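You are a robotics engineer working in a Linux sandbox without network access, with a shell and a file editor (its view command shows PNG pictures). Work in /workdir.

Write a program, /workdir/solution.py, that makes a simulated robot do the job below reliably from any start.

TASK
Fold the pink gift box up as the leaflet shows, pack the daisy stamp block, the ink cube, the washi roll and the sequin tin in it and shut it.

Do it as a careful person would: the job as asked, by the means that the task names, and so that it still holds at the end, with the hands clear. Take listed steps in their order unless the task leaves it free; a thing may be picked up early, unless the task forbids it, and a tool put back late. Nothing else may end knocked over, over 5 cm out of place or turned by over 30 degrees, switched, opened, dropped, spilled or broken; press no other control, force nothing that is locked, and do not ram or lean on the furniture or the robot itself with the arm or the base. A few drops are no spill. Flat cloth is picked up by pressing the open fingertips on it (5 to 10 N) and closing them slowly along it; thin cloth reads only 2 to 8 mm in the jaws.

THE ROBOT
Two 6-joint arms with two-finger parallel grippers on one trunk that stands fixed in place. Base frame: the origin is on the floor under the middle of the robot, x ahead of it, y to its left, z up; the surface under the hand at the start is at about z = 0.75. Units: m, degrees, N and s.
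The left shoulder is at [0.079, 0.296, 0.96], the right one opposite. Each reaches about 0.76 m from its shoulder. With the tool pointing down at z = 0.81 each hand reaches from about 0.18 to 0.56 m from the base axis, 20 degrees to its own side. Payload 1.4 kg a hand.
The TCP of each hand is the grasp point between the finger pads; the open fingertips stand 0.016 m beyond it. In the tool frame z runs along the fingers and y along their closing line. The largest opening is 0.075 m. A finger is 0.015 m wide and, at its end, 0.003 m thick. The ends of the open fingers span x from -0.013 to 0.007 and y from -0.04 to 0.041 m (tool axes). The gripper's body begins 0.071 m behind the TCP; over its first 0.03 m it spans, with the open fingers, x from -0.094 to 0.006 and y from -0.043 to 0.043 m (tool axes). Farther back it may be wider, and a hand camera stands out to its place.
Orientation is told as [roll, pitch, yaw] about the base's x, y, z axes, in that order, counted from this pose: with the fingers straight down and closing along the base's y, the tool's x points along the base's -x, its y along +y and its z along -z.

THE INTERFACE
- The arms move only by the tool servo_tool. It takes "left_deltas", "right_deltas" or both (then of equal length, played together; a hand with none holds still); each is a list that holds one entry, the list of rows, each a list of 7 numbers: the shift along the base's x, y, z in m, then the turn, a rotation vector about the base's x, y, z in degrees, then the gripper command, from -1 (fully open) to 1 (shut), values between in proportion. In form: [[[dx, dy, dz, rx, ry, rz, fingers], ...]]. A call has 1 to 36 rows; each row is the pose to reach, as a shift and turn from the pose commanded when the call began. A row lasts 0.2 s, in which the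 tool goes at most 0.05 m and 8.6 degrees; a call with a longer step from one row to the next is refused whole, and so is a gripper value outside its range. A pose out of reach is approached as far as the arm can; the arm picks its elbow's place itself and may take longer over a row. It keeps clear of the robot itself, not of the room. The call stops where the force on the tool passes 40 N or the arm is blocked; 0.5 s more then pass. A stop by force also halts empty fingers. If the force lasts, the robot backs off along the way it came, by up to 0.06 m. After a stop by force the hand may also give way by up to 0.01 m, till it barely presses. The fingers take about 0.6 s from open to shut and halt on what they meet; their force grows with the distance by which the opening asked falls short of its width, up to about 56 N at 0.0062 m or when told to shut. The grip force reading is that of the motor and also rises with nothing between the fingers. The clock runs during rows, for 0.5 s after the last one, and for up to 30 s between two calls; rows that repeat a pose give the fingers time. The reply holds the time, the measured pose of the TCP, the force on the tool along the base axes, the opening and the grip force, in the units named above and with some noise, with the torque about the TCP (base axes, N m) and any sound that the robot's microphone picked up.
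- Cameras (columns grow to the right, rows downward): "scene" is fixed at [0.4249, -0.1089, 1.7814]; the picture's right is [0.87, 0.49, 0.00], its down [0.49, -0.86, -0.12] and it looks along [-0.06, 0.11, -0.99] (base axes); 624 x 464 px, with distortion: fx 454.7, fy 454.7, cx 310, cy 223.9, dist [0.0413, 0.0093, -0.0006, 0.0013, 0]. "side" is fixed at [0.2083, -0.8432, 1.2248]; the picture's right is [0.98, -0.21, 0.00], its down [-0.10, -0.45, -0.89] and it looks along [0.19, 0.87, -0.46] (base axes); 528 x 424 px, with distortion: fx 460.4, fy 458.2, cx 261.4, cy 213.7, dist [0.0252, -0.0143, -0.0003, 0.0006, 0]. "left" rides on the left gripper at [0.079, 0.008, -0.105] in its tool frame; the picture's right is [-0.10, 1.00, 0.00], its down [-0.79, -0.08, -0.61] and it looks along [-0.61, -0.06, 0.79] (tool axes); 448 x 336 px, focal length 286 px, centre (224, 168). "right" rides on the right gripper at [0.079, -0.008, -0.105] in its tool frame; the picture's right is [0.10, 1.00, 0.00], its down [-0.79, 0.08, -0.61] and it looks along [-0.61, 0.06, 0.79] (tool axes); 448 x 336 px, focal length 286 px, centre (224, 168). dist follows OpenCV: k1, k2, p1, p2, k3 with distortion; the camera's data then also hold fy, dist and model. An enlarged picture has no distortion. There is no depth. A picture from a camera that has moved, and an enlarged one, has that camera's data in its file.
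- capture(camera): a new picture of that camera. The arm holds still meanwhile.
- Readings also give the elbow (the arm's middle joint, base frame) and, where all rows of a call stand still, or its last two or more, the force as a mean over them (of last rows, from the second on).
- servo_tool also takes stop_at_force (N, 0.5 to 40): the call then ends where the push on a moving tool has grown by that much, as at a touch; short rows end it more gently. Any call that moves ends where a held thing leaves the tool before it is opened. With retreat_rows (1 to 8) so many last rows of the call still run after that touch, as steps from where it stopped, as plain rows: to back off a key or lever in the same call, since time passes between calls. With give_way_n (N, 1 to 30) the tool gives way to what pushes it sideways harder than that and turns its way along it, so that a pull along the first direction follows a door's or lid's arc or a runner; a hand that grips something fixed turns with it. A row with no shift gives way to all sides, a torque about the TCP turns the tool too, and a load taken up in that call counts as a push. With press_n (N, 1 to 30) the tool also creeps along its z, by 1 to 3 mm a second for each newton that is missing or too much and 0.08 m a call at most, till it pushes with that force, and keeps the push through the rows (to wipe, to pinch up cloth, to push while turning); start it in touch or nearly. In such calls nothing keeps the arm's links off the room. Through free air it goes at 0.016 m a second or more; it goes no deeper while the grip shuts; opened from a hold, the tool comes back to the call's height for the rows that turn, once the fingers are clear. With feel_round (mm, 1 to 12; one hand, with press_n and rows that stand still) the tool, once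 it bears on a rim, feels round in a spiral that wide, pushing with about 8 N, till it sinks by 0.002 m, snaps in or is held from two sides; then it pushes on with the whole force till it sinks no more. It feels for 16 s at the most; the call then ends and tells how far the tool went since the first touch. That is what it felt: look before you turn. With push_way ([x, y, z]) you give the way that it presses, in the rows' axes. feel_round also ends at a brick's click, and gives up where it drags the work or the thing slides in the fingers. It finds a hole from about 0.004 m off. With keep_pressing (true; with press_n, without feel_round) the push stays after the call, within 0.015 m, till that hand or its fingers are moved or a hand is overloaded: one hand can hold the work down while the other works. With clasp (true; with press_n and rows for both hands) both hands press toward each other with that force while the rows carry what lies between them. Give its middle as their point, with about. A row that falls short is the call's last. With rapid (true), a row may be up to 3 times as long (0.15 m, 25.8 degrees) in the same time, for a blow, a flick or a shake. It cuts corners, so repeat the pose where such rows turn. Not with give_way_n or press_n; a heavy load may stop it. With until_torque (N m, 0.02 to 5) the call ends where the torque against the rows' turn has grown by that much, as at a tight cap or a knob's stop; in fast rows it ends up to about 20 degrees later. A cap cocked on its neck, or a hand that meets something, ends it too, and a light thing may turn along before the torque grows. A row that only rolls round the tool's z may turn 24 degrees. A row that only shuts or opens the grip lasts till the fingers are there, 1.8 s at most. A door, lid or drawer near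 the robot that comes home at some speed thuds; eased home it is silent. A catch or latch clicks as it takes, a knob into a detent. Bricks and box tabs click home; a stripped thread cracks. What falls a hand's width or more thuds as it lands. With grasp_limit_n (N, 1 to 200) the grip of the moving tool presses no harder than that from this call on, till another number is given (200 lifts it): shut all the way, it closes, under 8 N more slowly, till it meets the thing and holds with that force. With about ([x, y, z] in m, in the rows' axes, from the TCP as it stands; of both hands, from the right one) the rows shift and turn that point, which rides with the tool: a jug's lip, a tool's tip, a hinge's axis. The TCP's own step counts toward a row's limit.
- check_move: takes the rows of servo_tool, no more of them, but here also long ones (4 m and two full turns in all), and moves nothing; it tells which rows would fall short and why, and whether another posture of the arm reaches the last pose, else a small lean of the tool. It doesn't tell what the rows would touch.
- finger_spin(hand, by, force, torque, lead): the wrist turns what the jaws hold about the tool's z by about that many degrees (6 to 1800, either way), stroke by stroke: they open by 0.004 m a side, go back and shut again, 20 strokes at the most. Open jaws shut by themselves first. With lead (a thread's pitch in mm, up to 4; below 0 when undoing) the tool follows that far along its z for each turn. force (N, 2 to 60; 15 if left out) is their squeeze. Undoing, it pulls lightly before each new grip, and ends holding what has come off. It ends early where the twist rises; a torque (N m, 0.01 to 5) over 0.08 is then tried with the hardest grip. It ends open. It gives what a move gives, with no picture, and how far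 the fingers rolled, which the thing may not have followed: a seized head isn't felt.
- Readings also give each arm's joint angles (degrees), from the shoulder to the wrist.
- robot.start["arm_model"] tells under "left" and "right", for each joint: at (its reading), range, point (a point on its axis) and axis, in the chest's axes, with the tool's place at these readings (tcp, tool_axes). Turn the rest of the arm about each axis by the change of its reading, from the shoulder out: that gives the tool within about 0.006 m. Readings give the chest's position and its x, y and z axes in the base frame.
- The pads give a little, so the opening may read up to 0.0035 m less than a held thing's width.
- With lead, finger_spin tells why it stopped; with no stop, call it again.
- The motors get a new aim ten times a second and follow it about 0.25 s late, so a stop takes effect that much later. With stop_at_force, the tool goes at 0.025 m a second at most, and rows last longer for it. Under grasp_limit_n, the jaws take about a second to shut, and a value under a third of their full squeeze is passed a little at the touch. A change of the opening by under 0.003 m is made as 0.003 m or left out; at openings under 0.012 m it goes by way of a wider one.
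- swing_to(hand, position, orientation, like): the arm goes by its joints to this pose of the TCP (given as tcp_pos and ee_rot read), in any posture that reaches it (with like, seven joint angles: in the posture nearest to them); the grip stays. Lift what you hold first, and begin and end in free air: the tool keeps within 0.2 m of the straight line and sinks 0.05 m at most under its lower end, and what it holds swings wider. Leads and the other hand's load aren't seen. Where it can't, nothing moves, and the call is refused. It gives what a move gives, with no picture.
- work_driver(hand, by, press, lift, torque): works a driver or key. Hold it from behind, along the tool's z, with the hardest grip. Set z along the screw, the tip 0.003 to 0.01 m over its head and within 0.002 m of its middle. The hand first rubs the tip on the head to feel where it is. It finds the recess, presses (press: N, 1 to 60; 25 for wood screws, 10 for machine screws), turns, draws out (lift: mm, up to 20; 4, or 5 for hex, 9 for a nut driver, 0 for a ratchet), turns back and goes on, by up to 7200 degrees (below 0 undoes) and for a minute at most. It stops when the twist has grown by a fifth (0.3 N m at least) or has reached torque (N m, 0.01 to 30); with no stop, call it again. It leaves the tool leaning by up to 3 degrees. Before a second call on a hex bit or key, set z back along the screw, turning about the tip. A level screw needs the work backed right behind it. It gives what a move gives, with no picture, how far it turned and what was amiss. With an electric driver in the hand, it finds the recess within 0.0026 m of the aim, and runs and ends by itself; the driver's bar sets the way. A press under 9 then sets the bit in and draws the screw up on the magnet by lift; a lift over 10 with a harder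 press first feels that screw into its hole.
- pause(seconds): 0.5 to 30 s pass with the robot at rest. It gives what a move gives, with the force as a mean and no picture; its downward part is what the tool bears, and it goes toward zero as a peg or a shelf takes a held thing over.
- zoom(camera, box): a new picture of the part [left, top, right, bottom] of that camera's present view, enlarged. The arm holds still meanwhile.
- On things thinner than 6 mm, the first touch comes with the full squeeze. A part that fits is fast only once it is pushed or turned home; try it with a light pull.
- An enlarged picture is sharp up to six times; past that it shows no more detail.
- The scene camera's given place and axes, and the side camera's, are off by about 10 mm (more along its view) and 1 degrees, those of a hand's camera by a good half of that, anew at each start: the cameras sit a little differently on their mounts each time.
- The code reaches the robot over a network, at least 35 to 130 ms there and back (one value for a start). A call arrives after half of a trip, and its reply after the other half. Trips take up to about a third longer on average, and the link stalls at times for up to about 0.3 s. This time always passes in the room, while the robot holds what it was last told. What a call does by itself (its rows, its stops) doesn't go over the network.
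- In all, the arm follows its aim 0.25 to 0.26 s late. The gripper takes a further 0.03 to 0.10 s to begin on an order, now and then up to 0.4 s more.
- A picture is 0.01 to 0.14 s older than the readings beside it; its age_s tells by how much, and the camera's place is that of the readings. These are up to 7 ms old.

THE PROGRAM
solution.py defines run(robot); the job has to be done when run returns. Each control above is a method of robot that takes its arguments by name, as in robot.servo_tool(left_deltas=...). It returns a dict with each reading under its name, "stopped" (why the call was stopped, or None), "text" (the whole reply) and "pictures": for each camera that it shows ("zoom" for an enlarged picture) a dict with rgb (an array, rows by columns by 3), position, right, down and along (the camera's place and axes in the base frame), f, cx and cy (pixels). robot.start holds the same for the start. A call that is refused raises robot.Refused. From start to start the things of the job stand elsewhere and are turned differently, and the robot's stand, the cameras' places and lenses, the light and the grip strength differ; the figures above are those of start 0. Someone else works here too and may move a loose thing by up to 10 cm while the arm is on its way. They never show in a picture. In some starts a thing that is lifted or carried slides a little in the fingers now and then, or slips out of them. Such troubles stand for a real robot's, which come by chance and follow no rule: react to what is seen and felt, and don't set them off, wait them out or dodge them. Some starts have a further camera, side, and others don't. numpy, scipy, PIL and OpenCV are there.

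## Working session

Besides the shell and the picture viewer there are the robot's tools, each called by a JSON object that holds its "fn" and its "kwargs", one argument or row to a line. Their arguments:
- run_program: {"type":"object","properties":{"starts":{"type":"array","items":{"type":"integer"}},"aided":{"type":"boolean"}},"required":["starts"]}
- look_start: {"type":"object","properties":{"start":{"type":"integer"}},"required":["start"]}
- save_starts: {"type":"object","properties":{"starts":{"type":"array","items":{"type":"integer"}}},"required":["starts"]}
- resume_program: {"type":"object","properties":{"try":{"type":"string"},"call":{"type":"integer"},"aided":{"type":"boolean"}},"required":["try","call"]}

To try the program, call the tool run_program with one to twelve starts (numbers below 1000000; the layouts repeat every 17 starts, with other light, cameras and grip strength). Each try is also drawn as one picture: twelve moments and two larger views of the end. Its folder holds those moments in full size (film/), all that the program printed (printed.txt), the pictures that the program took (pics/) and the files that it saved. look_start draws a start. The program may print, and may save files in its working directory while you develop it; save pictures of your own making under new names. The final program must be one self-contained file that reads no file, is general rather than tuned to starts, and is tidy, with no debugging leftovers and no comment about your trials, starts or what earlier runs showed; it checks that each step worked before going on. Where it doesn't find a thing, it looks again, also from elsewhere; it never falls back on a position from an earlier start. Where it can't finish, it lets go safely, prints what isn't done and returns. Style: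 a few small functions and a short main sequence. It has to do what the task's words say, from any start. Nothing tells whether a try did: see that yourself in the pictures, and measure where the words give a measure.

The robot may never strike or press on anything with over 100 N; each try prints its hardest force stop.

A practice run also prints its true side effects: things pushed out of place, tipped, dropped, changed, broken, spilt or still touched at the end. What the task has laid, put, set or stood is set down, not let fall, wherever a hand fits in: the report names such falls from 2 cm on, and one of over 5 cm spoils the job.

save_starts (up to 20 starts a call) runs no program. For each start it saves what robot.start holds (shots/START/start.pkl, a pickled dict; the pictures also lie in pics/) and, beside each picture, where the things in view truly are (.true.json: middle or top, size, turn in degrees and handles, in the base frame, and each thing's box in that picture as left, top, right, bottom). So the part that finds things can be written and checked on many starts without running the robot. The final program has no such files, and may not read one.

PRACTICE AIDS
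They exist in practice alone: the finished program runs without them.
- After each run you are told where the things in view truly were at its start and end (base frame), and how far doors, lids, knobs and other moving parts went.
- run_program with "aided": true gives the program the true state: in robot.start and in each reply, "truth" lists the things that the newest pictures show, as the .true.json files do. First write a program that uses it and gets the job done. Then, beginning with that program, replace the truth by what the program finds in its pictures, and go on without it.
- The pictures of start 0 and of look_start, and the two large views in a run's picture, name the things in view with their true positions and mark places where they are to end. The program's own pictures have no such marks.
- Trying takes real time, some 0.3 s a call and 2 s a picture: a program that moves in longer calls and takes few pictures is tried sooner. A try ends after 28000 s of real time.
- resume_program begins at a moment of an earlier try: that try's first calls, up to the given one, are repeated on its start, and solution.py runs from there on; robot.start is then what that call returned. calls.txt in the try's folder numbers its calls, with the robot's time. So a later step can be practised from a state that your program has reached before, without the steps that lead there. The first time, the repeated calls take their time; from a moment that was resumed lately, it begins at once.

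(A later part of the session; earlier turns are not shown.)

View /workdir/v1.png

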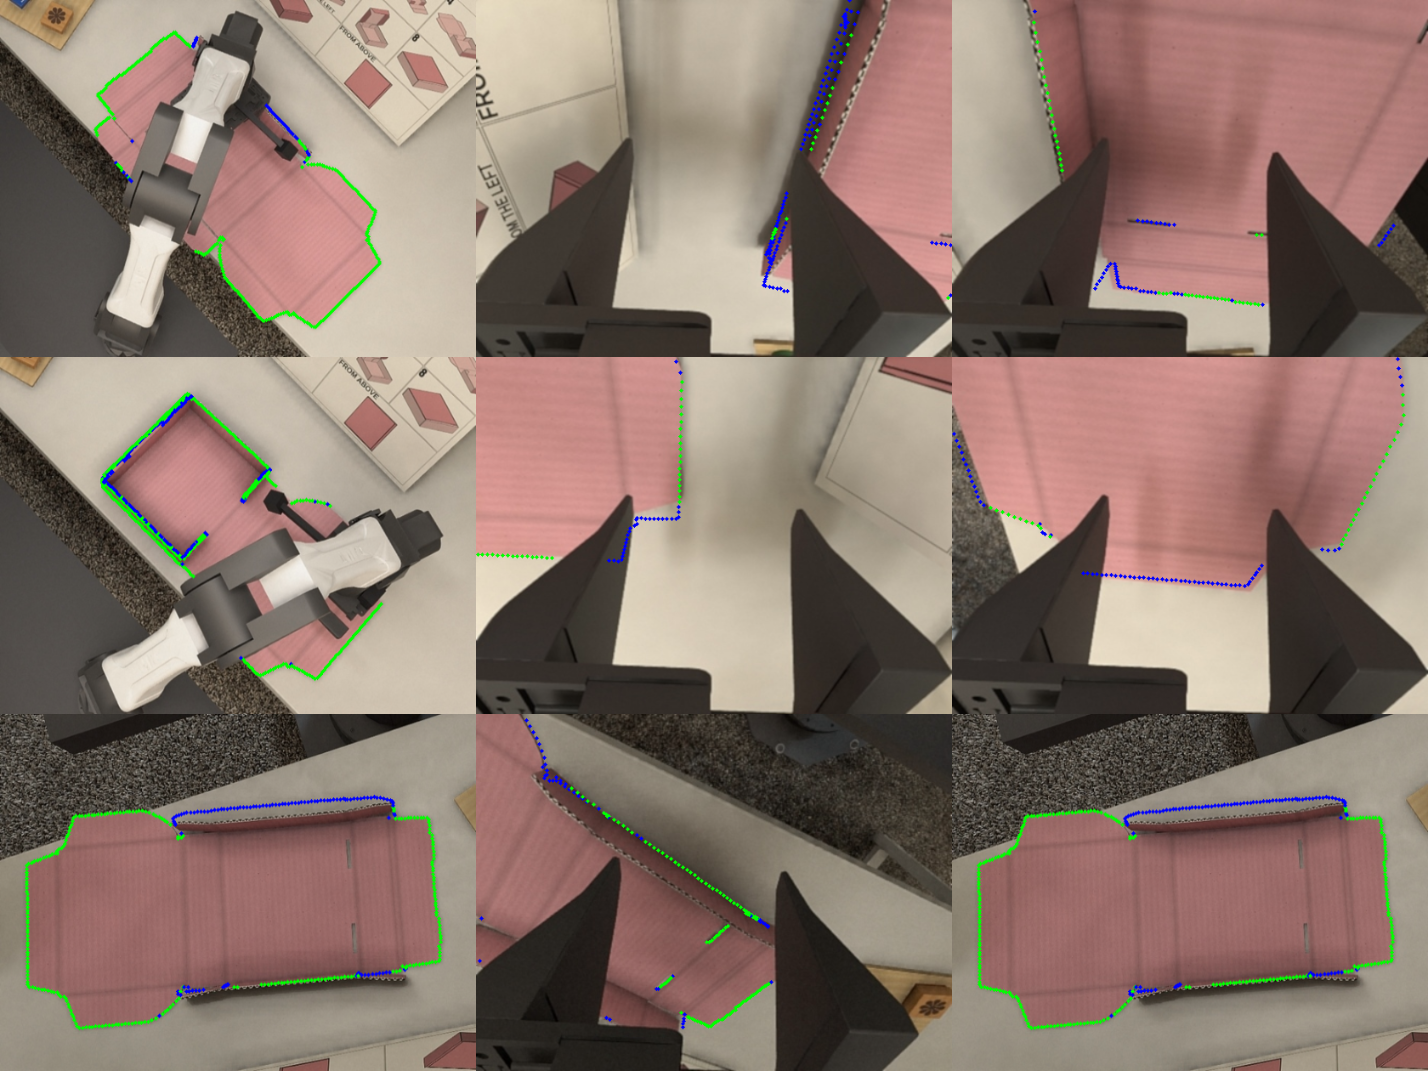

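```bash
cd /workdir && ls && wc -l src/*.py solution.py && cat mk.py && cat sm.sh && cat pr.py
```

```text
blk.pkl
ck.py
dg.py
dry17.py
dryall.py
ed.py
ev.py
evA.txt
evC.txt
ev_A.pkl
ev_C.pkl
exp.py
exp_lid_ok.py
flat.py
fr.py
kin.py
kin2.py
ld.py
lg.sh
lib0.py
lib1.py
lk.py
lk2.py
lookoff.py
mk.py
mont.py
off.py
pics
pk.py
pr.py
runs
sc.py
shots
sm.sh
smoke.py
sol_dev_keep.py
solution.py
src
src_hook
src_v1
src_v2
src_v3
src_v4
src_v5
src_v6
src_v7
start0
statics.py
t1.png
t1.py
v.sh
v1.png
var_A.py
var_C.py
vis0.py
    81 src/a_geom.py
   303 src/b_arm.py
    72 src/c_box.py
   363 src/d_eye.py
    78 src/dev.py
   722 src/e_steps.py
  1622 solution.py
  3241 total
#!/usr/bin/env python3
"""mk.py first last [run]  : dev build ; mk.py final"""
import sys,glob,os
src=''.join(open(f).read() for f in sorted(glob.glob('/workdir/src/[a-z]_*.py')))
if sys.argv[1]=='final':
    src=''.join(l for l in src.splitlines(True) if not l.rstrip().endswith('#dev'))
else:
    a,b=int(sys.argv[1]),int(sys.argv[2]); state=''
    if a:
        import re
        state={}
        for p in sys.argv[3:]:
            d=glob.glob(f'/workdir/runs/{p}*')[0]; n,st=open(f'{d}/ck_{a}.txt').read().split('\n'); print('resume',os.path.basename(d),n)
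            state[int(re.search(r'== done %d .* sim (\d+)'%(a-1),open(d+'/log.txt').read())[1])]=st
    src+=f"\nCHEAT={os.environ.get('CHEAT',0)}\nFIRST,LAST,STATE,PICS,KEEP={a},{b},{state!r},{os.environ.get('PICS',1)},{os.environ.get('KEEP',1)}\n"+open('/workdir/src/dev.py').read()
if os.environ.get('EXP'): src+=open('/workdir/exp.py').read()+'\nSTEPS=dict.fromkeys(range(FIRST+1),exp)\n'
compile(src,'solution.py','exec'); open('/workdir/solution.py','w').write(src)
#!/bin/bash
for d in runs/$1_*; do echo "${d:14}: $(grep -E '^== done' $d/log.txt | tail -1 | cut -d' ' -f3,4) | $(grep -E '^(FAILED|MISHAP|NOTE)' $d/log.txt | cut -c1-120 | uniq -c | sed 's/^ *//' | tr '\n' ';') W:$(grep -E '^WRONG' $d/log.txt | cut -c7- | tr '\n' ',')"; done
import re,glob,sys
for pat in sys.argv[1:]:
  for f in sorted(glob.glob(f'/workdir/runs/{pat}_*/log.txt')):
    o={};pre=''
    for l in open(f):
        if l.startswith('coaxed'): pre+='c'
        if l.startswith('MISHAP'): pre+='!'
        if l.startswith('over'): pre+='o'
        m=re.search(r'look#.*?off \[.*?\] (fs|ns|top|fw|nw|flap) (-?\d+)\((.*?)\)',l)
        if m: o.setdefault(m[1],[]).append(pre+(m[2] if m[3]=='?' else str(round(float(m[3])))));pre=''
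    print(f.split('/')[-2][-2:],' | '.join(k+' '+' '.join(v[:8]) for k,v in o.items()))
```

{"fn": "run_program", "kwargs": {
  "starts": [44,55,57,61,63,65,66,67,68,69,70,72],
  "aided": true
}}

```text
start 44: the program ran to its end; ended at 1637 s after 727 calls; force stops 1, the hardest at 43 N; side effects: none; picture: runs/121_start44/film.png
truly, at the start (base frame, m): pink gift box middle [0.477, -0.131, 0.751], turned 176.0 degrees; daisy stamp block middle [0.346, 0.18, 0.768], turned 109.0 degrees; pink gift box inside top [0.477, -0.133, 0.753], turned 176.0 degrees; ink cube middle [0.326, 0.258, 0.768], turned 99.0 degrees; washi roll middle [0.433, 0.203, 0.768], turned -75.0 degrees; sequin tin middle [0.413, 0.281, 0.767], turned 115.0 degrees; pink gift box right side middle [0.357, -0.123, 0.751], turned to 0.0 degrees (shut 90.0, open 0.0); pink gift box right front ear middle [0.365, -0.011, 0.751], turned to -0.0 degrees (shut 90.0, open 0.0); order board middle [0.38, 0.231, 0.754], turned 105.0 degrees; pink gift box right back ear middle [0.349, -0.233, 0.751], turned to 0.0 degrees (shut 90.0, open 0.0); pink gift box front wall middle [0.485, -0.021, 0.751], turned to -0.0 degrees (shut 90.0, open 0.0); pink gift box wall top middle [0.487, 0.006, 0.751], turned to -0.0 degrees (shut 90.0, open 0.0); pink gift box inner wall middle [0.489, 0.033, 0.751], turned to 0.0 degrees (shut 90.0, open 0.0); pink gift box back wall middle [0.469, -0.242, 0.751], turned to -0.0 degrees (shut 90.0, open 0.0); pink gift box right lid wing middle [0.351, -0.342, 0.751], turned to 0.0 degrees (shut 90.0, open 0.0); pink gift box left side middle [0.597, -0.14, 0.751], turned to 0.0 degrees (shut 90.0, open 0.0)
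truly, at the end (base frame, m): pink gift box middle [0.364, -0.145, 0.751], turned -179.0 degrees; daisy stamp block middle [0.328, -0.177, 0.763], turned 91.0 degrees; pink gift box inside top [0.364, -0.147, 0.753], turned -179.0 degrees; ink cube middle [0.408, -0.167, 0.763], turned 17.0 degrees; washi roll middle [0.327, -0.115, 0.763], turned -134.0 degrees; sequin tin middle [0.406, -0.11, 0.762], turned 36.0 degrees; pink gift box right back ear middle [0.296, -0.23, 0.776], turned to 89.5 degrees (shut 90.0, open 0.0); order board middle [0.381, 0.23, 0.754], turned 105.0 degrees; pink gift box back wall middle [0.366, -0.233, 0.776], turned to 87.6 degrees (shut 90.0, open 0.0); pink gift box left back ear middle [0.435, -0.227, 0.776], turned to 89.4 degrees (shut 90.0, open 0.0)
truly, parts that move: pink gift box right side turns from 90 (shut) to 0 (open) degrees: 0 at the start, 0 to 143.6 on the way, 89.6 at the end; pink gift box right front ear turns from 90 (shut) to 0 (open) degrees: -0 at the start, -21.1 to 149.9 on the way, 89.6 at the end; pink gift box right back ear turns from 90 (shut) to 0 (open) degrees: 0 at the start, -21.1 to 154.6 on the way, 89.5 at the end; pink gift box front wall turns from 90 (shut) to 0 (open) degrees: -0 at the start, -0.1 to 90.7 on the way, 89.4 at the end; pink gift box wall top turns from 90 (shut) to 0 (open) degrees: -0 at the start, -0 to 98.6 on the way, 91.3 at the end; pink gift box inner wall turns from 90 (shut) to 0 (open) degrees: 0 at the start, -1.2 to 109.1 on the way, 87.9 at the end; pink gift box back wall turns from 90 (shut) to 0 (open) degrees: -0 at the start, -0.2 to 90.6 on the way, 87.6 at the end; pink gift box right lid wing turns from 90 (shut) to 0 (open) degrees: 0 at the start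, 0 to 156.8 on the way, 93.5 at the end

start 55: the program ran to its end; ended at 1522 s after 659 calls; force stops 0; side effects: none; picture: runs/121_start55/film.png
truly, at the start (base frame, m): pink gift box middle [0.431, -0.19, 0.751], turned 141.0 degrees; daisy stamp block middle [0.361, 0.151, 0.768], turned 20.0 degrees; pink gift box inside top [0.43, -0.191, 0.753], turned 141.0 degrees; ink cube middle [0.438, 0.173, 0.768], turned 10.0 degrees; washi roll middle [0.386, 0.065, 0.768], turned -164.0 degrees; sequin tin middle [0.463, 0.087, 0.767], turned 26.0 degrees; pink gift box right side middle [0.338, -0.113, 0.751], turned to 0.0 degrees (shut 90.0, open 0.0); pink gift box right back ear middle [0.268, -0.198, 0.751], turned to 0.0 degrees (shut 90.0, open 0.0); pink gift box right front ear middle [0.41, -0.026, 0.751], turned to -0.0 degrees (shut 90.0, open 0.0); pink gift box back wall middle [0.361, -0.275, 0.751], turned to -0.0 degrees (shut 90.0, open 0.0); pink gift box right lid wing middle [0.206, -0.289, 0.751], turned to 0.0 degrees (shut 90.0, open 0.0); pink gift box front wall middle [0.502, -0.104, 0.751], turned to -0.0 degrees (shut 90.0, open 0.0); pink gift box wall top middle [0.519, -0.083, 0.751], turned to -0.0 degrees (shut 90.0, open 0.0); pink gift box lid middle [0.294, -0.357, 0.751], turned to -0.0 degrees (shut 90.0, open 0.0); pink gift box inner wall middle [0.536, -0.062, 0.751], turned to -0.0 degrees (shut 90.0, open 0.0); pink gift box left side middle [0.524, -0.266, 0.751], turned to 0.0 degrees (shut 90.0, open 0.0)
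truly, at the end (base frame, m): pink gift box middle [0.375, -0.139, 0.751], turned -179.0 degrees; daisy stamp block middle [0.335, -0.175, 0.763], turned 1.0 degrees; pink gift box inside top [0.375, -0.141, 0.753], turned -179.0 degrees; ink cube middle [0.414, -0.169, 0.763], turned -74.0 degrees; washi roll middle [0.334, -0.112, 0.763], turned 158.0 degrees; sequin tin middle [0.414, -0.113, 0.762], turned -28.0 degrees; pink gift box right back ear middle [0.307, -0.224, 0.776], turned to 89.4 degrees (shut 90.0, open 0.0); pink gift box back wall middle [0.377, -0.227, 0.776], turned to 87.5 degrees (shut 90.0, open 0.0); pink gift box left back ear middle [0.446, -0.221, 0.776], turned to 89.4 degrees (shut 90.0, open 0.0)
truly, parts that move: pink gift box right side turns from 90 (shut) to 0 (open) degrees: 0 at the start, 0 to 143.5 on the way, 89.6 at the end; pink gift box right back ear turns from 90 (shut) to 0 (open) degrees: 0 at the start, -20.9 to 151.6 on the way, 89.4 at the end; pink gift box right front ear turns from 90 (shut) to 0 (open) degrees: -0 at the start, -20.9 to 149.8 on the way, 89.6 at the end; pink gift box back wall turns from 90 (shut) to 0 (open) degrees: -0 at the start, -0.3 to 90.5 on the way, 87.5 at the end; pink gift box right lid wing turns from 90 (shut) to 0 (open) degrees: 0 at the start, 0 to 156.6 on the way, 93.5 at the end; pink gift box front wall turns from 90 (shut) to 0 (open) degrees: -0 at the start, -0.1 to 91.4 on the way, 89.4 at the end; pink gift box wall top turns from 90 (shut) to 0 (open) degrees: -0 at the start, -0 to 97.5 on the way, 91.6 at the end; pink gift box lid turns from 90 (shut) to 0 (open) degrees: -0 at the start, -0.5 to 94.8 on the way, 94.8 at the end

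start 57: the program ran to its end; ended at 1558 s after 669 calls; force stops 0; side effects: none; picture: runs/121_start57/film.png
truly, at the start (base frame, m): pink gift box middle [0.411, -0.119, 0.751], turned -171.0 degrees; daisy stamp block middle [0.35, 0.221, 0.768], turned 65.0 degrees; pink gift box inside top [0.411, -0.121, 0.753], turned -171.0 degrees; ink cube middle [0.389, 0.291, 0.768], turned 55.0 degrees; washi roll middle [0.428, 0.177, 0.768], turned -119.0 degrees; sequin tin middle [0.467, 0.247, 0.767], turned 71.0 degrees; pink gift box right side middle [0.292, -0.138, 0.751], turned to 0.0 degrees (shut 90.0, open 0.0); pink gift box right front ear middle [0.274, -0.027, 0.751], turned to -0.0 degrees (shut 90.0, open 0.0); pink gift box front wall middle [0.394, -0.009, 0.751], turned to -0.0 degrees (shut 90.0, open 0.0); pink gift box wall top middle [0.389, 0.018, 0.751], turned to -0.0 degrees (shut 90.0, open 0.0); pink gift box inner wall middle [0.385, 0.044, 0.751], turned to 0.0 degrees (shut 90.0, open 0.0); pink gift box right back ear middle [0.309, -0.247, 0.751], turned to 0.0 degrees (shut 90.0, open 0.0); pink gift box back wall middle [0.428, -0.228, 0.751], turned to -0.0 degrees (shut 90.0, open 0.0); pink gift box left side middle [0.53, -0.1, 0.751], turned to 0.0 degrees (shut 90.0, open 0.0); pink gift box left front ear middle [0.512, 0.011, 0.751], turned to -0.0 degrees (shut 90.0, open 0.0); pink gift box left back ear middle [0.547, -0.209, 0.751], turned to 0.0 degrees (shut 90.0, open 0.0)
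truly, at the end (base frame, m): pink gift box middle [0.371, -0.156, 0.751], turned 179.0 degrees; daisy stamp block middle [0.332, -0.185, 0.763], turned 0.0 degrees; pink gift box inside top [0.371, -0.157, 0.753], turned 179.0 degrees; ink cube middle [0.412, -0.186, 0.763], turned 15.0 degrees; washi roll middle [0.334, -0.128, 0.763], turned 180.0 degrees; sequin tin middle [0.412, -0.13, 0.762], turned 16.0 degrees; pink gift box right back ear middle [0.3, -0.238, 0.776], turned to 89.4 degrees (shut 90.0, open 0.0); pink gift box back wall middle [0.37, -0.243, 0.776], turned to 87.7 degrees (shut 90.0, open 0.0); order board middle [0.416, 0.243, 0.754], turned 62.0 degrees; pink gift box left back ear middle [0.44, -0.24, 0.776], turned to 89.4 degrees (shut 90.0, open 0.0); pink gift box right lid wing middle [0.28, -0.159, 0.777], turned to 92.2 degrees (shut 90.0, open 0.0); pink gift box right side middle [0.274, -0.155, 0.776], turned to 89.6 degrees (shut 90.0, open 0.0); pink gift box lid middle [0.371, -0.163, 0.796], turned to 94.6 degrees (shut 90.0, open 0.0)
truly, parts that move: pink gift box right side turns from 90 (shut) to 0 (open) degrees: 0 at the start, 0 to 144.9 on the way, 89.6 at the end; pink gift box right front ear turns from 90 (shut) to 0 (open) degrees: -0 at the start, -24.6 to 150.9 on the way, 89.6 at the end; pink gift box front wall turns from 90 (shut) to 0 (open) degrees: -0 at the start, -0.1 to 90.8 on the way, 89.4 at the end; pink gift box wall top turns from 90 (shut) to 0 (open) degrees: -0 at the start, -0 to 98.4 on the way, 91 at the end; pink gift box inner wall turns from 90 (shut) to 0 (open) degrees: 0 at the start, -0.1 to 109.5 on the way, 88.2 at the end; pink gift box right back ear turns from 90 (shut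) to 0 (open) degrees: 0 at the start, -24.6 to 149.3 on the way, 89.4 at the end; pink gift box back wall turns from 90 (shut) to 0 (open) degrees: -0 at the start, -1 to 90.5 on the way, 87.7 at the end; pink gift box left side turns from 90 (shut) to 0 (open) degrees: 0 at the start, 0 to 142.5 on the way, 89.6 at the end

start 61: the program ran to its end; ended at 1531 s after 669 calls; force stops 0; side effects: none; picture: runs/121_start61/film.png
truly, at the start (base frame, m): pink gift box middle [0.477, -0.131, 0.751], turned 176.0 degrees; daisy stamp block middle [0.346, 0.18, 0.768], turned 109.0 degrees; pink gift box inside top [0.477, -0.133, 0.753], turned 176.0 degrees; ink cube middle [0.326, 0.258, 0.768], turned 99.0 degrees; washi roll middle [0.433, 0.203, 0.768], turned -75.0 degrees; sequin tin middle [0.413, 0.281, 0.767], turned 115.0 degrees; pink gift box right front ear middle [0.365, -0.011, 0.751], turned to -0.0 degrees (shut 90.0, open 0.0); pink gift box right side middle [0.357, -0.123, 0.751], turned to 0.0 degrees (shut 90.0, open 0.0); order board middle [0.38, 0.231, 0.754], turned 105.0 degrees; pink gift box right back ear middle [0.349, -0.233, 0.751], turned to 0.0 degrees (shut 90.0, open 0.0); pink gift box front wall middle [0.485, -0.021, 0.751], turned to -0.0 degrees (shut 90.0, open 0.0); pink gift box wall top middle [0.487, 0.006, 0.751], turned to -0.0 degrees (shut 90.0, open 0.0); pink gift box inner wall middle [0.489, 0.033, 0.751], turned to 0.0 degrees (shut 90.0, open 0.0); pink gift box back wall middle [0.469, -0.242, 0.751], turned to -0.0 degrees (shut 90.0, open 0.0); pink gift box right lid wing middle [0.351, -0.342, 0.751], turned to 0.0 degrees (shut 90.0, open 0.0); pink gift box left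 front ear middle [0.605, -0.028, 0.751], turned to -0.0 degrees (shut 90.0, open 0.0)
truly, at the end (base frame, m): pink gift box middle [0.366, -0.144, 0.751], turned -180.0 degrees; daisy stamp block middle [0.33, -0.173, 0.763], turned 90.0 degrees; pink gift box inside top [0.366, -0.146, 0.753], turned -180.0 degrees; ink cube middle [0.408, -0.165, 0.763], turned 15.0 degrees; washi roll middle [0.332, -0.109, 0.763], turned -143.0 degrees; sequin tin middle [0.41, -0.103, 0.762], turned 41.0 degrees; pink gift box right back ear middle [0.296, -0.228, 0.776], turned to 89.7 degrees (shut 90.0, open 0.0); order board middle [0.381, 0.23, 0.754], turned 105.0 degrees; pink gift box back wall middle [0.366, -0.232, 0.776], turned to 87.8 degrees (shut 90.0, open 0.0); pink gift box left back ear middle [0.436, -0.228, 0.776], turned to 89.4 degrees (shut 90.0, open 0.0)
truly, parts that move: pink gift box right front ear turns from 90 (shut) to 0 (open) degrees: -0 at the start, -24.9 to 149.2 on the way, 89.6 at the end; pink gift box right side turns from 90 (shut) to 0 (open) degrees: 0 at the start, 0 to 145 on the way, 89.6 at the end; pink gift box right back ear turns from 90 (shut) to 0 (open) degrees: 0 at the start, -24.9 to 153.5 on the way, 89.7 at the end; pink gift box front wall turns from 90 (shut) to 0 (open) degrees: -0 at the start, -0.1 to 90.6 on the way, 89.4 at the end; pink gift box wall top turns from 90 (shut) to 0 (open) degrees: -0 at the start, -0 to 98.4 on the way, 91.9 at the end; pink gift box inner wall turns from 90 (shut) to 0 (open) degrees: 0 at the start, -1.3 to 111 on the way, 87.2 at the end; pink gift box back wall turns from 90 (shut) to 0 (open) degrees: -0 at the start, -0.6 to 90.6 on the way, 87.8 at the end; pink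 gift box right lid wing turns from 90 (shut) to 0 (open) degrees: 0 at the start, 0 to 157.2 on the way, 94 at the end

start 63: the program ran to its end; ended at 182 s after 71 calls; force stops 0; side effects: none; picture: runs/121_start63/film.png
truly, at the start (base frame, m): pink gift box middle [0.429, -0.187, 0.751], turned -170.0 degrees; daisy stamp block middle [0.428, 0.106, 0.768], turned 84.0 degrees; pink gift box inside top [0.429, -0.189, 0.753], turned -170.0 degrees; ink cube middle [0.442, 0.184, 0.768], turned 74.0 degrees; washi roll middle [0.517, 0.09, 0.768], turned -100.0 degrees; sequin tin middle [0.531, 0.169, 0.767], turned 90.0 degrees; pink gift box right front ear middle [0.291, -0.097, 0.751], turned to -0.0 degrees (shut 90.0, open 0.0); pink gift box right side middle [0.31, -0.208, 0.751], turned to 0.0 degrees (shut 90.0, open 0.0); pink gift box front wall middle [0.41, -0.078, 0.751], turned to -0.0 degrees (shut 90.0, open 0.0); pink gift box wall top middle [0.405, -0.051, 0.751], turned to -0.0 degrees (shut 90.0, open 0.0); pink gift box inner wall middle [0.401, -0.025, 0.751], turned to 0.0 degrees (shut 90.0, open 0.0); pink gift box right back ear middle [0.329, -0.316, 0.751], turned to 0.0 degrees (shut 90.0, open 0.0); pink gift box back wall middle [0.448, -0.296, 0.751], turned to -0.0 degrees (shut 90.0, open 0.0); pink gift box left front ear middle [0.528, -0.056, 0.751], turned to -0.0 degrees (shut 90.0, open 0.0); pink gift box left side middle [0.548, -0.166, 0.751], turned to 0.0 degrees (shut 90.0, open 0.0); pink gift box right lid wing middle [0.358, -0.422, 0.751], turned to 0.0 degrees (shut 90.0, open 0.0)
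truly, at the end (base frame, m): pink gift box middle [0.429, -0.187, 0.751], turned -170.0 degrees; daisy stamp block middle [0.428, 0.106, 0.768], turned 84.0 degrees; pink gift box inside top [0.429, -0.189, 0.753], turned -170.0 degrees; ink cube middle [0.442, 0.184, 0.768], turned 74.0 degrees; washi roll middle [0.517, 0.09, 0.768], turned -100.0 degrees; sequin tin middle [0.531, 0.169, 0.767], turned 90.0 degrees; pink gift box right lid wing middle [0.358, -0.422, 0.751], turned to 0.0 degrees (shut 90.0, open 0.0); pink gift box right back ear middle [0.329, -0.316, 0.751], turned to 0.0 degrees (shut 90.0, open 0.0); pink gift box lid flap middle [0.484, -0.5, 0.751], turned to 0.0 degrees (shut 90.0, open 0.0); pink gift box lid middle [0.466, -0.4, 0.751], turned to 0.0 degrees (shut 90.0, open 0.0); pink gift box back wall middle [0.448, -0.296, 0.751], turned to -0.0 degrees (shut 90.0, open 0.0); pink gift box right side middle [0.31, -0.208, 0.751], turned to 0.0 degrees (shut 90.0, open 0.0); pink gift box left lid wing middle [0.576, -0.384, 0.751], turned to 0.0 degrees (shut 90.0, open 0.0)
truly, parts that move: pink gift box right front ear turns from 90 (shut) to 0 (open) degrees: -0 at the start, -0 to -0 on the way, -0 at the end; pink gift box right side turns from 90 (shut) to 0 (open) degrees: 0 at the start, 0 to 0 on the way, 0 at the end; pink gift box front wall turns from 90 (shut) to 0 (open) degrees: -0 at the start, -0 to -0 on the way, -0 at the end; pink gift box wall top turns from 90 (shut) to 0 (open) degrees: -0 at the start, -0 to -0 on the way, -0 at the end; pink gift box inner wall turns from 90 (shut) to 0 (open) degrees: 0 at the start, 0 to 0 on the way, 0 at the end; pink gift box right back ear turns from 90 (shut)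 to 0 (open) degrees: 0 at the start, 0 to 0 on the way, 0 at the end; pink gift box back wall turns from 90 (shut) to 0 (open) degrees: -0 at the start, -0 to -0 on the way, -0 at the end; pink gift box left front ear turns from 90 (shut) to 0 (open) degrees: -0 at the start, -0 to -0 on the way, -0 at the end

start 65: the program ran to its end; ended at 1616 s after 665 calls; force stops 0; side effects: none; picture: runs/121_start65/film.png
truly, at the start (base frame, m): pink gift box middle [0.51, -0.159, 0.751], turned 166.0 degrees; daisy stamp block middle [0.635, 0.145, 0.768], turned -128.0 degrees; pink gift box inside top [0.509, -0.16, 0.753], turned 166.0 degrees; ink cube middle [0.581, 0.085, 0.768], turned -138.0 degrees; washi roll middle [0.568, 0.205, 0.768], turned 48.0 degrees; sequin tin middle [0.514, 0.145, 0.767], turned -122.0 degrees; pink gift box right side middle [0.393, -0.129, 0.751], turned to 0.0 degrees (shut 90.0, open 0.0); pink gift box right back ear middle [0.366, -0.236, 0.751], turned to 0.0 degrees (shut 90.0, open 0.0); pink gift box right front ear middle [0.421, -0.02, 0.751], turned to -0.0 degrees (shut 90.0, open 0.0); pink gift box back wall middle [0.483, -0.266, 0.751], turned to -0.0 degrees (shut 90.0, open 0.0); pink gift box right lid wing middle [0.349, -0.344, 0.751], turned to 0.0 degrees (shut 90.0, open 0.0); pink gift box front wall middle [0.537, -0.051, 0.751], turned to -0.0 degrees (shut 90.0, open 0.0); pink gift box wall top middle [0.544, -0.025, 0.751], turned to -0.0 degrees (shut 90.0, open 0.0); pink gift box inner wall middle [0.55, 0.001, 0.751], turned to 0.0 degrees (shut 90.0, open 0.0); pink gift box lid middle [0.457, -0.368, 0.751], turned to 0.0 degrees (shut 90.0, open 0.0); pink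 gift box left side middle [0.627, -0.188, 0.751], turned to 0.0 degrees (shut 90.0, open 0.0)
truly, at the end (base frame, m): pink gift box middle [0.378, -0.151, 0.751], turned -178.0 degrees; daisy stamp block middle [0.343, -0.185, 0.763], turned -178.0 degrees; pink gift box inside top [0.379, -0.153, 0.753], turned -178.0 degrees; ink cube middle [0.421, -0.176, 0.763], turned -148.0 degrees; washi roll middle [0.34, -0.116, 0.763], turned -19.0 degrees; sequin tin middle [0.419, -0.109, 0.762], turned -179.0 degrees; pink gift box right back ear middle [0.312, -0.237, 0.776], turned to 89.4 degrees (shut 90.0, open 0.0); pink gift box back wall middle [0.381, -0.239, 0.776], turned to 87.5 degrees (shut 90.0, open 0.0); pink gift box left back ear middle [0.451, -0.232, 0.775], turned to 89.4 degrees (shut 90.0, open 0.0); pink gift box right lid wing middle [0.287, -0.159, 0.777], turned to 92.0 degrees (shut 90.0, open 0.0); pink gift box right side middle [0.282, -0.155, 0.776], turned to 89.7 degrees (shut 90.0, open 0.0); pink gift box lid middle [0.379, -0.158, 0.796], turned to 94.8 degrees (shut 90.0, open 0.0)
truly, parts that move: pink gift box right side turns from 90 (shut) to 0 (open) degrees: 0 at the start, 0 to 144.9 on the way, 89.7 at the end; pink gift box right back ear turns from 90 (shut) to 0 (open) degrees: 0 at the start, -24.6 to 154.7 on the way, 89.4 at the end; pink gift box right front ear turns from 90 (shut) to 0 (open) degrees: -0 at the start, -24.6 to 143.9 on the way, 89.6 at the end; pink gift box back wall turns from 90 (shut) to 0 (open) degrees: -0 at the start, -0.4 to 90.6 on the way, 87.5 at the end; pink gift box right lid wing turns from 90 (shut) to 0 (open) degrees: 0 at the start, 0 to 154.1 on the way, 92 at the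 end; pink gift box front wall turns from 90 (shut) to 0 (open) degrees: -0 at the start, -0.1 to 90.9 on the way, 89.4 at the end; pink gift box wall top turns from 90 (shut) to 0 (open) degrees: -0 at the start, -0 to 98.2 on the way, 94.4 at the end; pink gift box inner wall turns from 90 (shut) to 0 (open) degrees: 0 at the start, 0 to 108.5 on the way, 84.7 at the end

start 66: the program ran to its end; ended at 1682 s after 705 calls; force stops 0; side effects: none; picture: runs/121_start66/film.png
truly, at the start (base frame, m): pink gift box middle [0.419, -0.158, 0.751], turned 166.0 degrees; daisy stamp block middle [0.421, 0.173, 0.768], turned -105.0 degrees; pink gift box inside top [0.419, -0.16, 0.753], turned 166.0 degrees; ink cube middle [0.396, 0.097, 0.768], turned -115.0 degrees; washi roll middle [0.336, 0.201, 0.768], turned 71.0 degrees; sequin tin middle [0.311, 0.125, 0.767], turned -99.0 degrees; pink gift box right side middle [0.302, -0.129, 0.751], turned to 0.0 degrees (shut 90.0, open 0.0); pink gift box right front ear middle [0.33, -0.019, 0.751], turned to -0.0 degrees (shut 90.0, open 0.0); pink gift box right back ear middle [0.276, -0.235, 0.751], turned to 0.0 degrees (shut 90.0, open 0.0); pink gift box front wall middle [0.446, -0.05, 0.751], turned to -0.0 degrees (shut 90.0, open 0.0); pink gift box wall top middle [0.453, -0.024, 0.751], turned to -0.0 degrees (shut 90.0, open 0.0); pink gift box back wall middle [0.392, -0.265, 0.751], turned to -0.0 degrees (shut 90.0, open 0.0); pink gift box inner wall middle [0.46, 0.002, 0.751], turned to 0.0 degrees (shut 90.0, open 0.0); pink gift box right lid wing middle [0.259, -0.344, 0.751], turned to 0.0 degrees (shut 90.0, open 0.0); pink gift box left side middle [0.536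, -0.187, 0.751], turned to 0.0 degrees (shut 90.0, open 0.0); pink gift box left front ear middle [0.564, -0.078, 0.751], turned to -0.0 degrees (shut 90.0, open 0.0)
truly, at the end (base frame, m): pink gift box middle [0.371, -0.151, 0.751], turned -178.0 degrees; daisy stamp block middle [0.33, -0.181, 0.763], turned -164.0 degrees; pink gift box inside top [0.372, -0.152, 0.753], turned -178.0 degrees; ink cube middle [0.412, -0.174, 0.763], turned -163.0 degrees; washi roll middle [0.333, -0.11, 0.763], turned 18.0 degrees; sequin tin middle [0.408, -0.112, 0.762], turned -129.0 degrees; pink gift box right back ear middle [0.304, -0.236, 0.776], turned to 89.6 degrees (shut 90.0, open 0.0); pink gift box back wall middle [0.374, -0.238, 0.776], turned to 87.6 degrees (shut 90.0, open 0.0); pink gift box left back ear middle [0.444, -0.232, 0.776], turned to 89.4 degrees (shut 90.0, open 0.0); pink gift box right lid wing middle [0.28, -0.158, 0.777], turned to 91.3 degrees (shut 90.0, open 0.0); pink gift box right side middle [0.275, -0.153, 0.776], turned to 89.6 degrees (shut 90.0, open 0.0); pink gift box lid middle [0.372, -0.158, 0.796], turned to 94.7 degrees (shut 90.0, open 0.0)
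truly, parts that move: pink gift box right side turns from 90 (shut) to 0 (open) degrees: 0 at the start, 0 to 144.3 on the way, 89.6 at the end; pink gift box right front ear turns from 90 (shut) to 0 (open) degrees: -0 at the start, -23.1 to 149.6 on the way, 89.6 at the end; pink gift box right back ear turns from 90 (shut) to 0 (open) degrees: 0 at the start, -23.1 to 153.4 on the way, 89.6 at the end; pink gift box front wall turns from 90 (shut) to 0 (open) degrees: -0 at the start, -0.1 to 90.9 on the way, 89.4 at the end; pink gift box wall top turns from 90 (shut) to 0 (open) degrees: -0 at the start, -0 to 98.4 on the way, 90.8 at the end; pink gift box back wall turns from 90 (shut) to 0 (open) degrees: -0 at the start, -0.3 to 90.5 on the way, 87.6 at the end; pink gift box inner wall turns from 90 (shut) to 0 (open) degrees: 0 at the start, -0.2 to 111 on the way, 88.4 at the end; pink gift box right lid wing turns from 90 (shut) to 0 (open) degrees: 0 at the start, 0 to 153.1 on the way, 91.3 at the end

start 67: the program ran to its end; ended at 1560 s after 680 calls; force stops 0; side effects: none; picture: runs/121_start67/film.png
truly, at the start (base frame, m): pink gift box middle [0.498, -0.231, 0.751], turned 172.0 degrees; daisy stamp block middle [0.487, 0.063, 0.768], turned 151.0 degrees; pink gift box inside top [0.497, -0.232, 0.753], turned 172.0 degrees; ink cube middle [0.42, 0.106, 0.768], turned 141.0 degrees; washi roll middle [0.536, 0.139, 0.768], turned -33.0 degrees; sequin tin middle [0.468, 0.182, 0.767], turned 157.0 degrees; pink gift box right side middle [0.378, -0.215, 0.751], turned to 0.0 degrees (shut 90.0, open 0.0); pink gift box right front ear middle [0.393, -0.104, 0.751], turned to -0.0 degrees (shut 90.0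, open 0.0); pink gift box right back ear middle [0.364, -0.324, 0.751], turned to 0.0 degrees (shut 90.0, open 0.0); pink gift box front wall middle [0.512, -0.121, 0.751], turned to -0.0 degrees (shut 90.0, open 0.0); pink gift box wall top middle [0.516, -0.094, 0.751], turned to -0.0 degrees (shut 90.0, open 0.0); pink gift box back wall middle [0.483, -0.341, 0.751], turned to -0.0 degrees (shut 90.0, open 0.0); pink gift box inner wall middle [0.519, -0.067, 0.751], turned to 0.0 degrees (shut 90.0, open 0.0); pink gift box right lid wing middle [0.359, -0.434, 0.751], turned to 0.0 degrees (shut 90.0, open 0.0); pink gift box left side middle [0.617, -0.247, 0.751], turned to 0.0 degrees (shut 90.0, open 0.0); pink gift box lid middle [0.469, -0.445, 0.751], turned to 0.0 degrees (shut 90.0, open 0.0)
truly, at the end (base frame, m): pink gift box middle [0.39, -0.14, 0.751], turned -179.0 degrees; daisy stamp block middle [0.349, -0.176, 0.763], turned 91.0 degrees; pink gift box inside top [0.39, -0.141, 0.753], turned -179.0 degrees; ink cube middle [0.43, -0.17, 0.763], turned 106.0 degrees; washi roll middle [0.349, -0.113, 0.763], turned -90.0 degrees; sequin tin middle [0.429, -0.114, 0.762], turned 129.0 degrees; pink gift box right back ear middle [0.322, -0.224, 0.776], turned to 89.4 degrees (shut 90.0, open 0.0); pink gift box back wall middle [0.391, -0.227, 0.776], turned to 87.5 degrees (shut 90.0, open 0.0); pink gift box left back ear middle [0.461, -0.222, 0.776], turned to 89.4 degrees (shut 90.0, open 0.0); pink gift box right lid wing middle [0.299, -0.146, 0.777], turned to 92.1 degrees (shut 90.0, open 0.0); pink gift box right side middle [0.293, -0.141, 0.776], turned to 89.8 degrees (shut 90.0, open 0.0)
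truly, parts that move: pink gift box right side turns from 90 (shut) to 0 (open) degrees: 0 at the start, 0 to 143.7 on the way, 89.8 at the end; pink gift box right front ear turns from 90 (shut) to 0 (open) degrees: -0 at the start, -21.5 to 153.1 on the way, 89.6 at the end; pink gift box right back ear turns from 90 (shut) to 0 (open) degrees: 0 at the start, -21.5 to 152.1 on the way, 89.4 at the end; pink gift box front wall turns from 90 (shut) to 0 (open) degrees: -0 at the start, -0.1 to 90.8 on the way, 89.4 at the end; pink gift box wall top turns from 90 (shut) to 0 (open) degrees: -0 at the start, -0 to 98.4 on the way, 94.8 at the end; pink gift box back wall turns from 90 (shut) to 0 (open) degrees: -0 at the start, -0.2 to 90.5 on the way, 87.5 at the end; pink gift box inner wall turns from 90 (shut) to 0 (open) degrees: 0 at the start, -1.3 to 108.2 on the way, 84.4 at the end; pink gift box right lid wing turns from 90 (shut) to 0 (open) degrees: 0 at the start, 0 to 154.5 on the way, 92.1 at the end

start 68: the program ran to its end; ended at 1859 s after 797 calls; force stops 0; side effects: none; picture: runs/121_start68/film.png
truly, at the start (base frame, m): pink gift box middle [0.388, -0.09, 0.751], turned 160.0 degrees; daisy stamp block middle [0.505, 0.271, 0.768], turned -105.0 degrees; pink gift box inside top [0.387, -0.091, 0.753], turned 160.0 degrees; ink cube middle [0.478, 0.195, 0.768], turned -115.0 degrees; washi roll middle [0.42, 0.301, 0.768], turned 71.0 degrees; sequin tin middle [0.393, 0.225, 0.767], turned -99.0 degrees; pink gift box right side middle [0.275, -0.047, 0.751], turned to 0.0 degrees (shut 90.0, open 0.0); pink gift box right front ear middle [0.314, 0.058, 0.751], turned to -0.0 degrees (shut 90.0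, open 0.0); pink gift box right back ear middle [0.236, -0.151, 0.751], turned to 0.0 degrees (shut 90.0, open 0.0); pink gift box front wall middle [0.426, 0.014, 0.751], turned to -0.0 degrees (shut 90.0, open 0.0); order board middle [0.449, 0.248, 0.754], turned -109.0 degrees; pink gift box back wall middle [0.349, -0.193, 0.751], turned to -0.0 degrees (shut 90.0, open 0.0); pink gift box wall top middle [0.436, 0.04, 0.751], turned to -0.0 degrees (shut 90.0, open 0.0); pink gift box inner wall middle [0.445, 0.065, 0.751], turned to 0.0 degrees (shut 90.0, open 0.0); pink gift box right lid wing middle [0.207, -0.257, 0.751], turned to 0.0 degrees (shut 90.0, open 0.0); pink gift box left side middle [0.501, -0.132, 0.751], turned to 0.0 degrees (shut 90.0, open 0.0)
truly, at the end (base frame, m): pink gift box middle [0.386, -0.142, 0.751], turned -178.0 degrees; daisy stamp block middle [0.345, -0.179, 0.763], turned -177.0 degrees; pink gift box inside top [0.386, -0.144, 0.753], turned -178.0 degrees; ink cube middle [0.426, -0.169, 0.763], turned -178.0 degrees; washi roll middle [0.345, -0.116, 0.763], turned -13.0 degrees; sequin tin middle [0.423, -0.114, 0.762], turned -154.0 degrees; pink gift box right back ear middle [0.319, -0.228, 0.776], turned to 89.4 degrees (shut 90.0, open 0.0); pink gift box back wall middle [0.389, -0.23, 0.776], turned to 87.5 degrees (shut 90.0, open 0.0); order board middle [0.449, 0.249, 0.754], turned -110.0 degrees; pink gift box left back ear middle [0.459, -0.223, 0.776], turned to 89.4 degrees (shut 90.0, open 0.0); pink gift box right lid wing middle [0.295, -0.15, 0.777], turned to 93.0 degrees (shut 90.0, open 0.0); pink gift box right side middle [0.29, -0.145, 0.776], turned to 89.6 degrees (shut 90.0, open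 0.0); pink gift box lid middle [0.386, -0.149, 0.796], turned to 94.8 degrees (shut 90.0, open 0.0)
truly, parts that move: pink gift box right side turns from 90 (shut) to 0 (open) degrees: 0 at the start, 0 to 141.6 on the way, 89.6 at the end; pink gift box right front ear turns from 90 (shut) to 0 (open) degrees: -0 at the start, -14.7 to 151.2 on the way, 89.6 at the end; pink gift box right back ear turns from 90 (shut) to 0 (open) degrees: 0 at the start, -14.7 to 150.4 on the way, 89.4 at the end; pink gift box front wall turns from 90 (shut) to 0 (open) degrees: -0 at the start, -0.1 to 90.9 on the way, 89.4 at the end; pink gift box back wall turns from 90 (shut) to 0 (open) degrees: -0 at the start, -0.1 to 90.5 on the way, 87.5 at the end; pink gift box wall top turns from 90 (shut) to 0 (open) degrees: -0 at the start, -0 to 98.6 on the way, 90.5 at the end; pink gift box inner wall turns from 90 (shut) to 0 (open) degrees: 0 at the start, -1.1 to 109.2 on the way, 88.7 at the end; pink gift box right lid wing turns from 90 (shut) to 0 (open) degrees: 0 at the start, 0 to 155.9 on the way, 93 at the end

start 69: the program ran to its end; ended at 2091 s after 908 calls; force stops 2, the hardest at 47 N; side effects: none; picture: runs/121_start69/film.png
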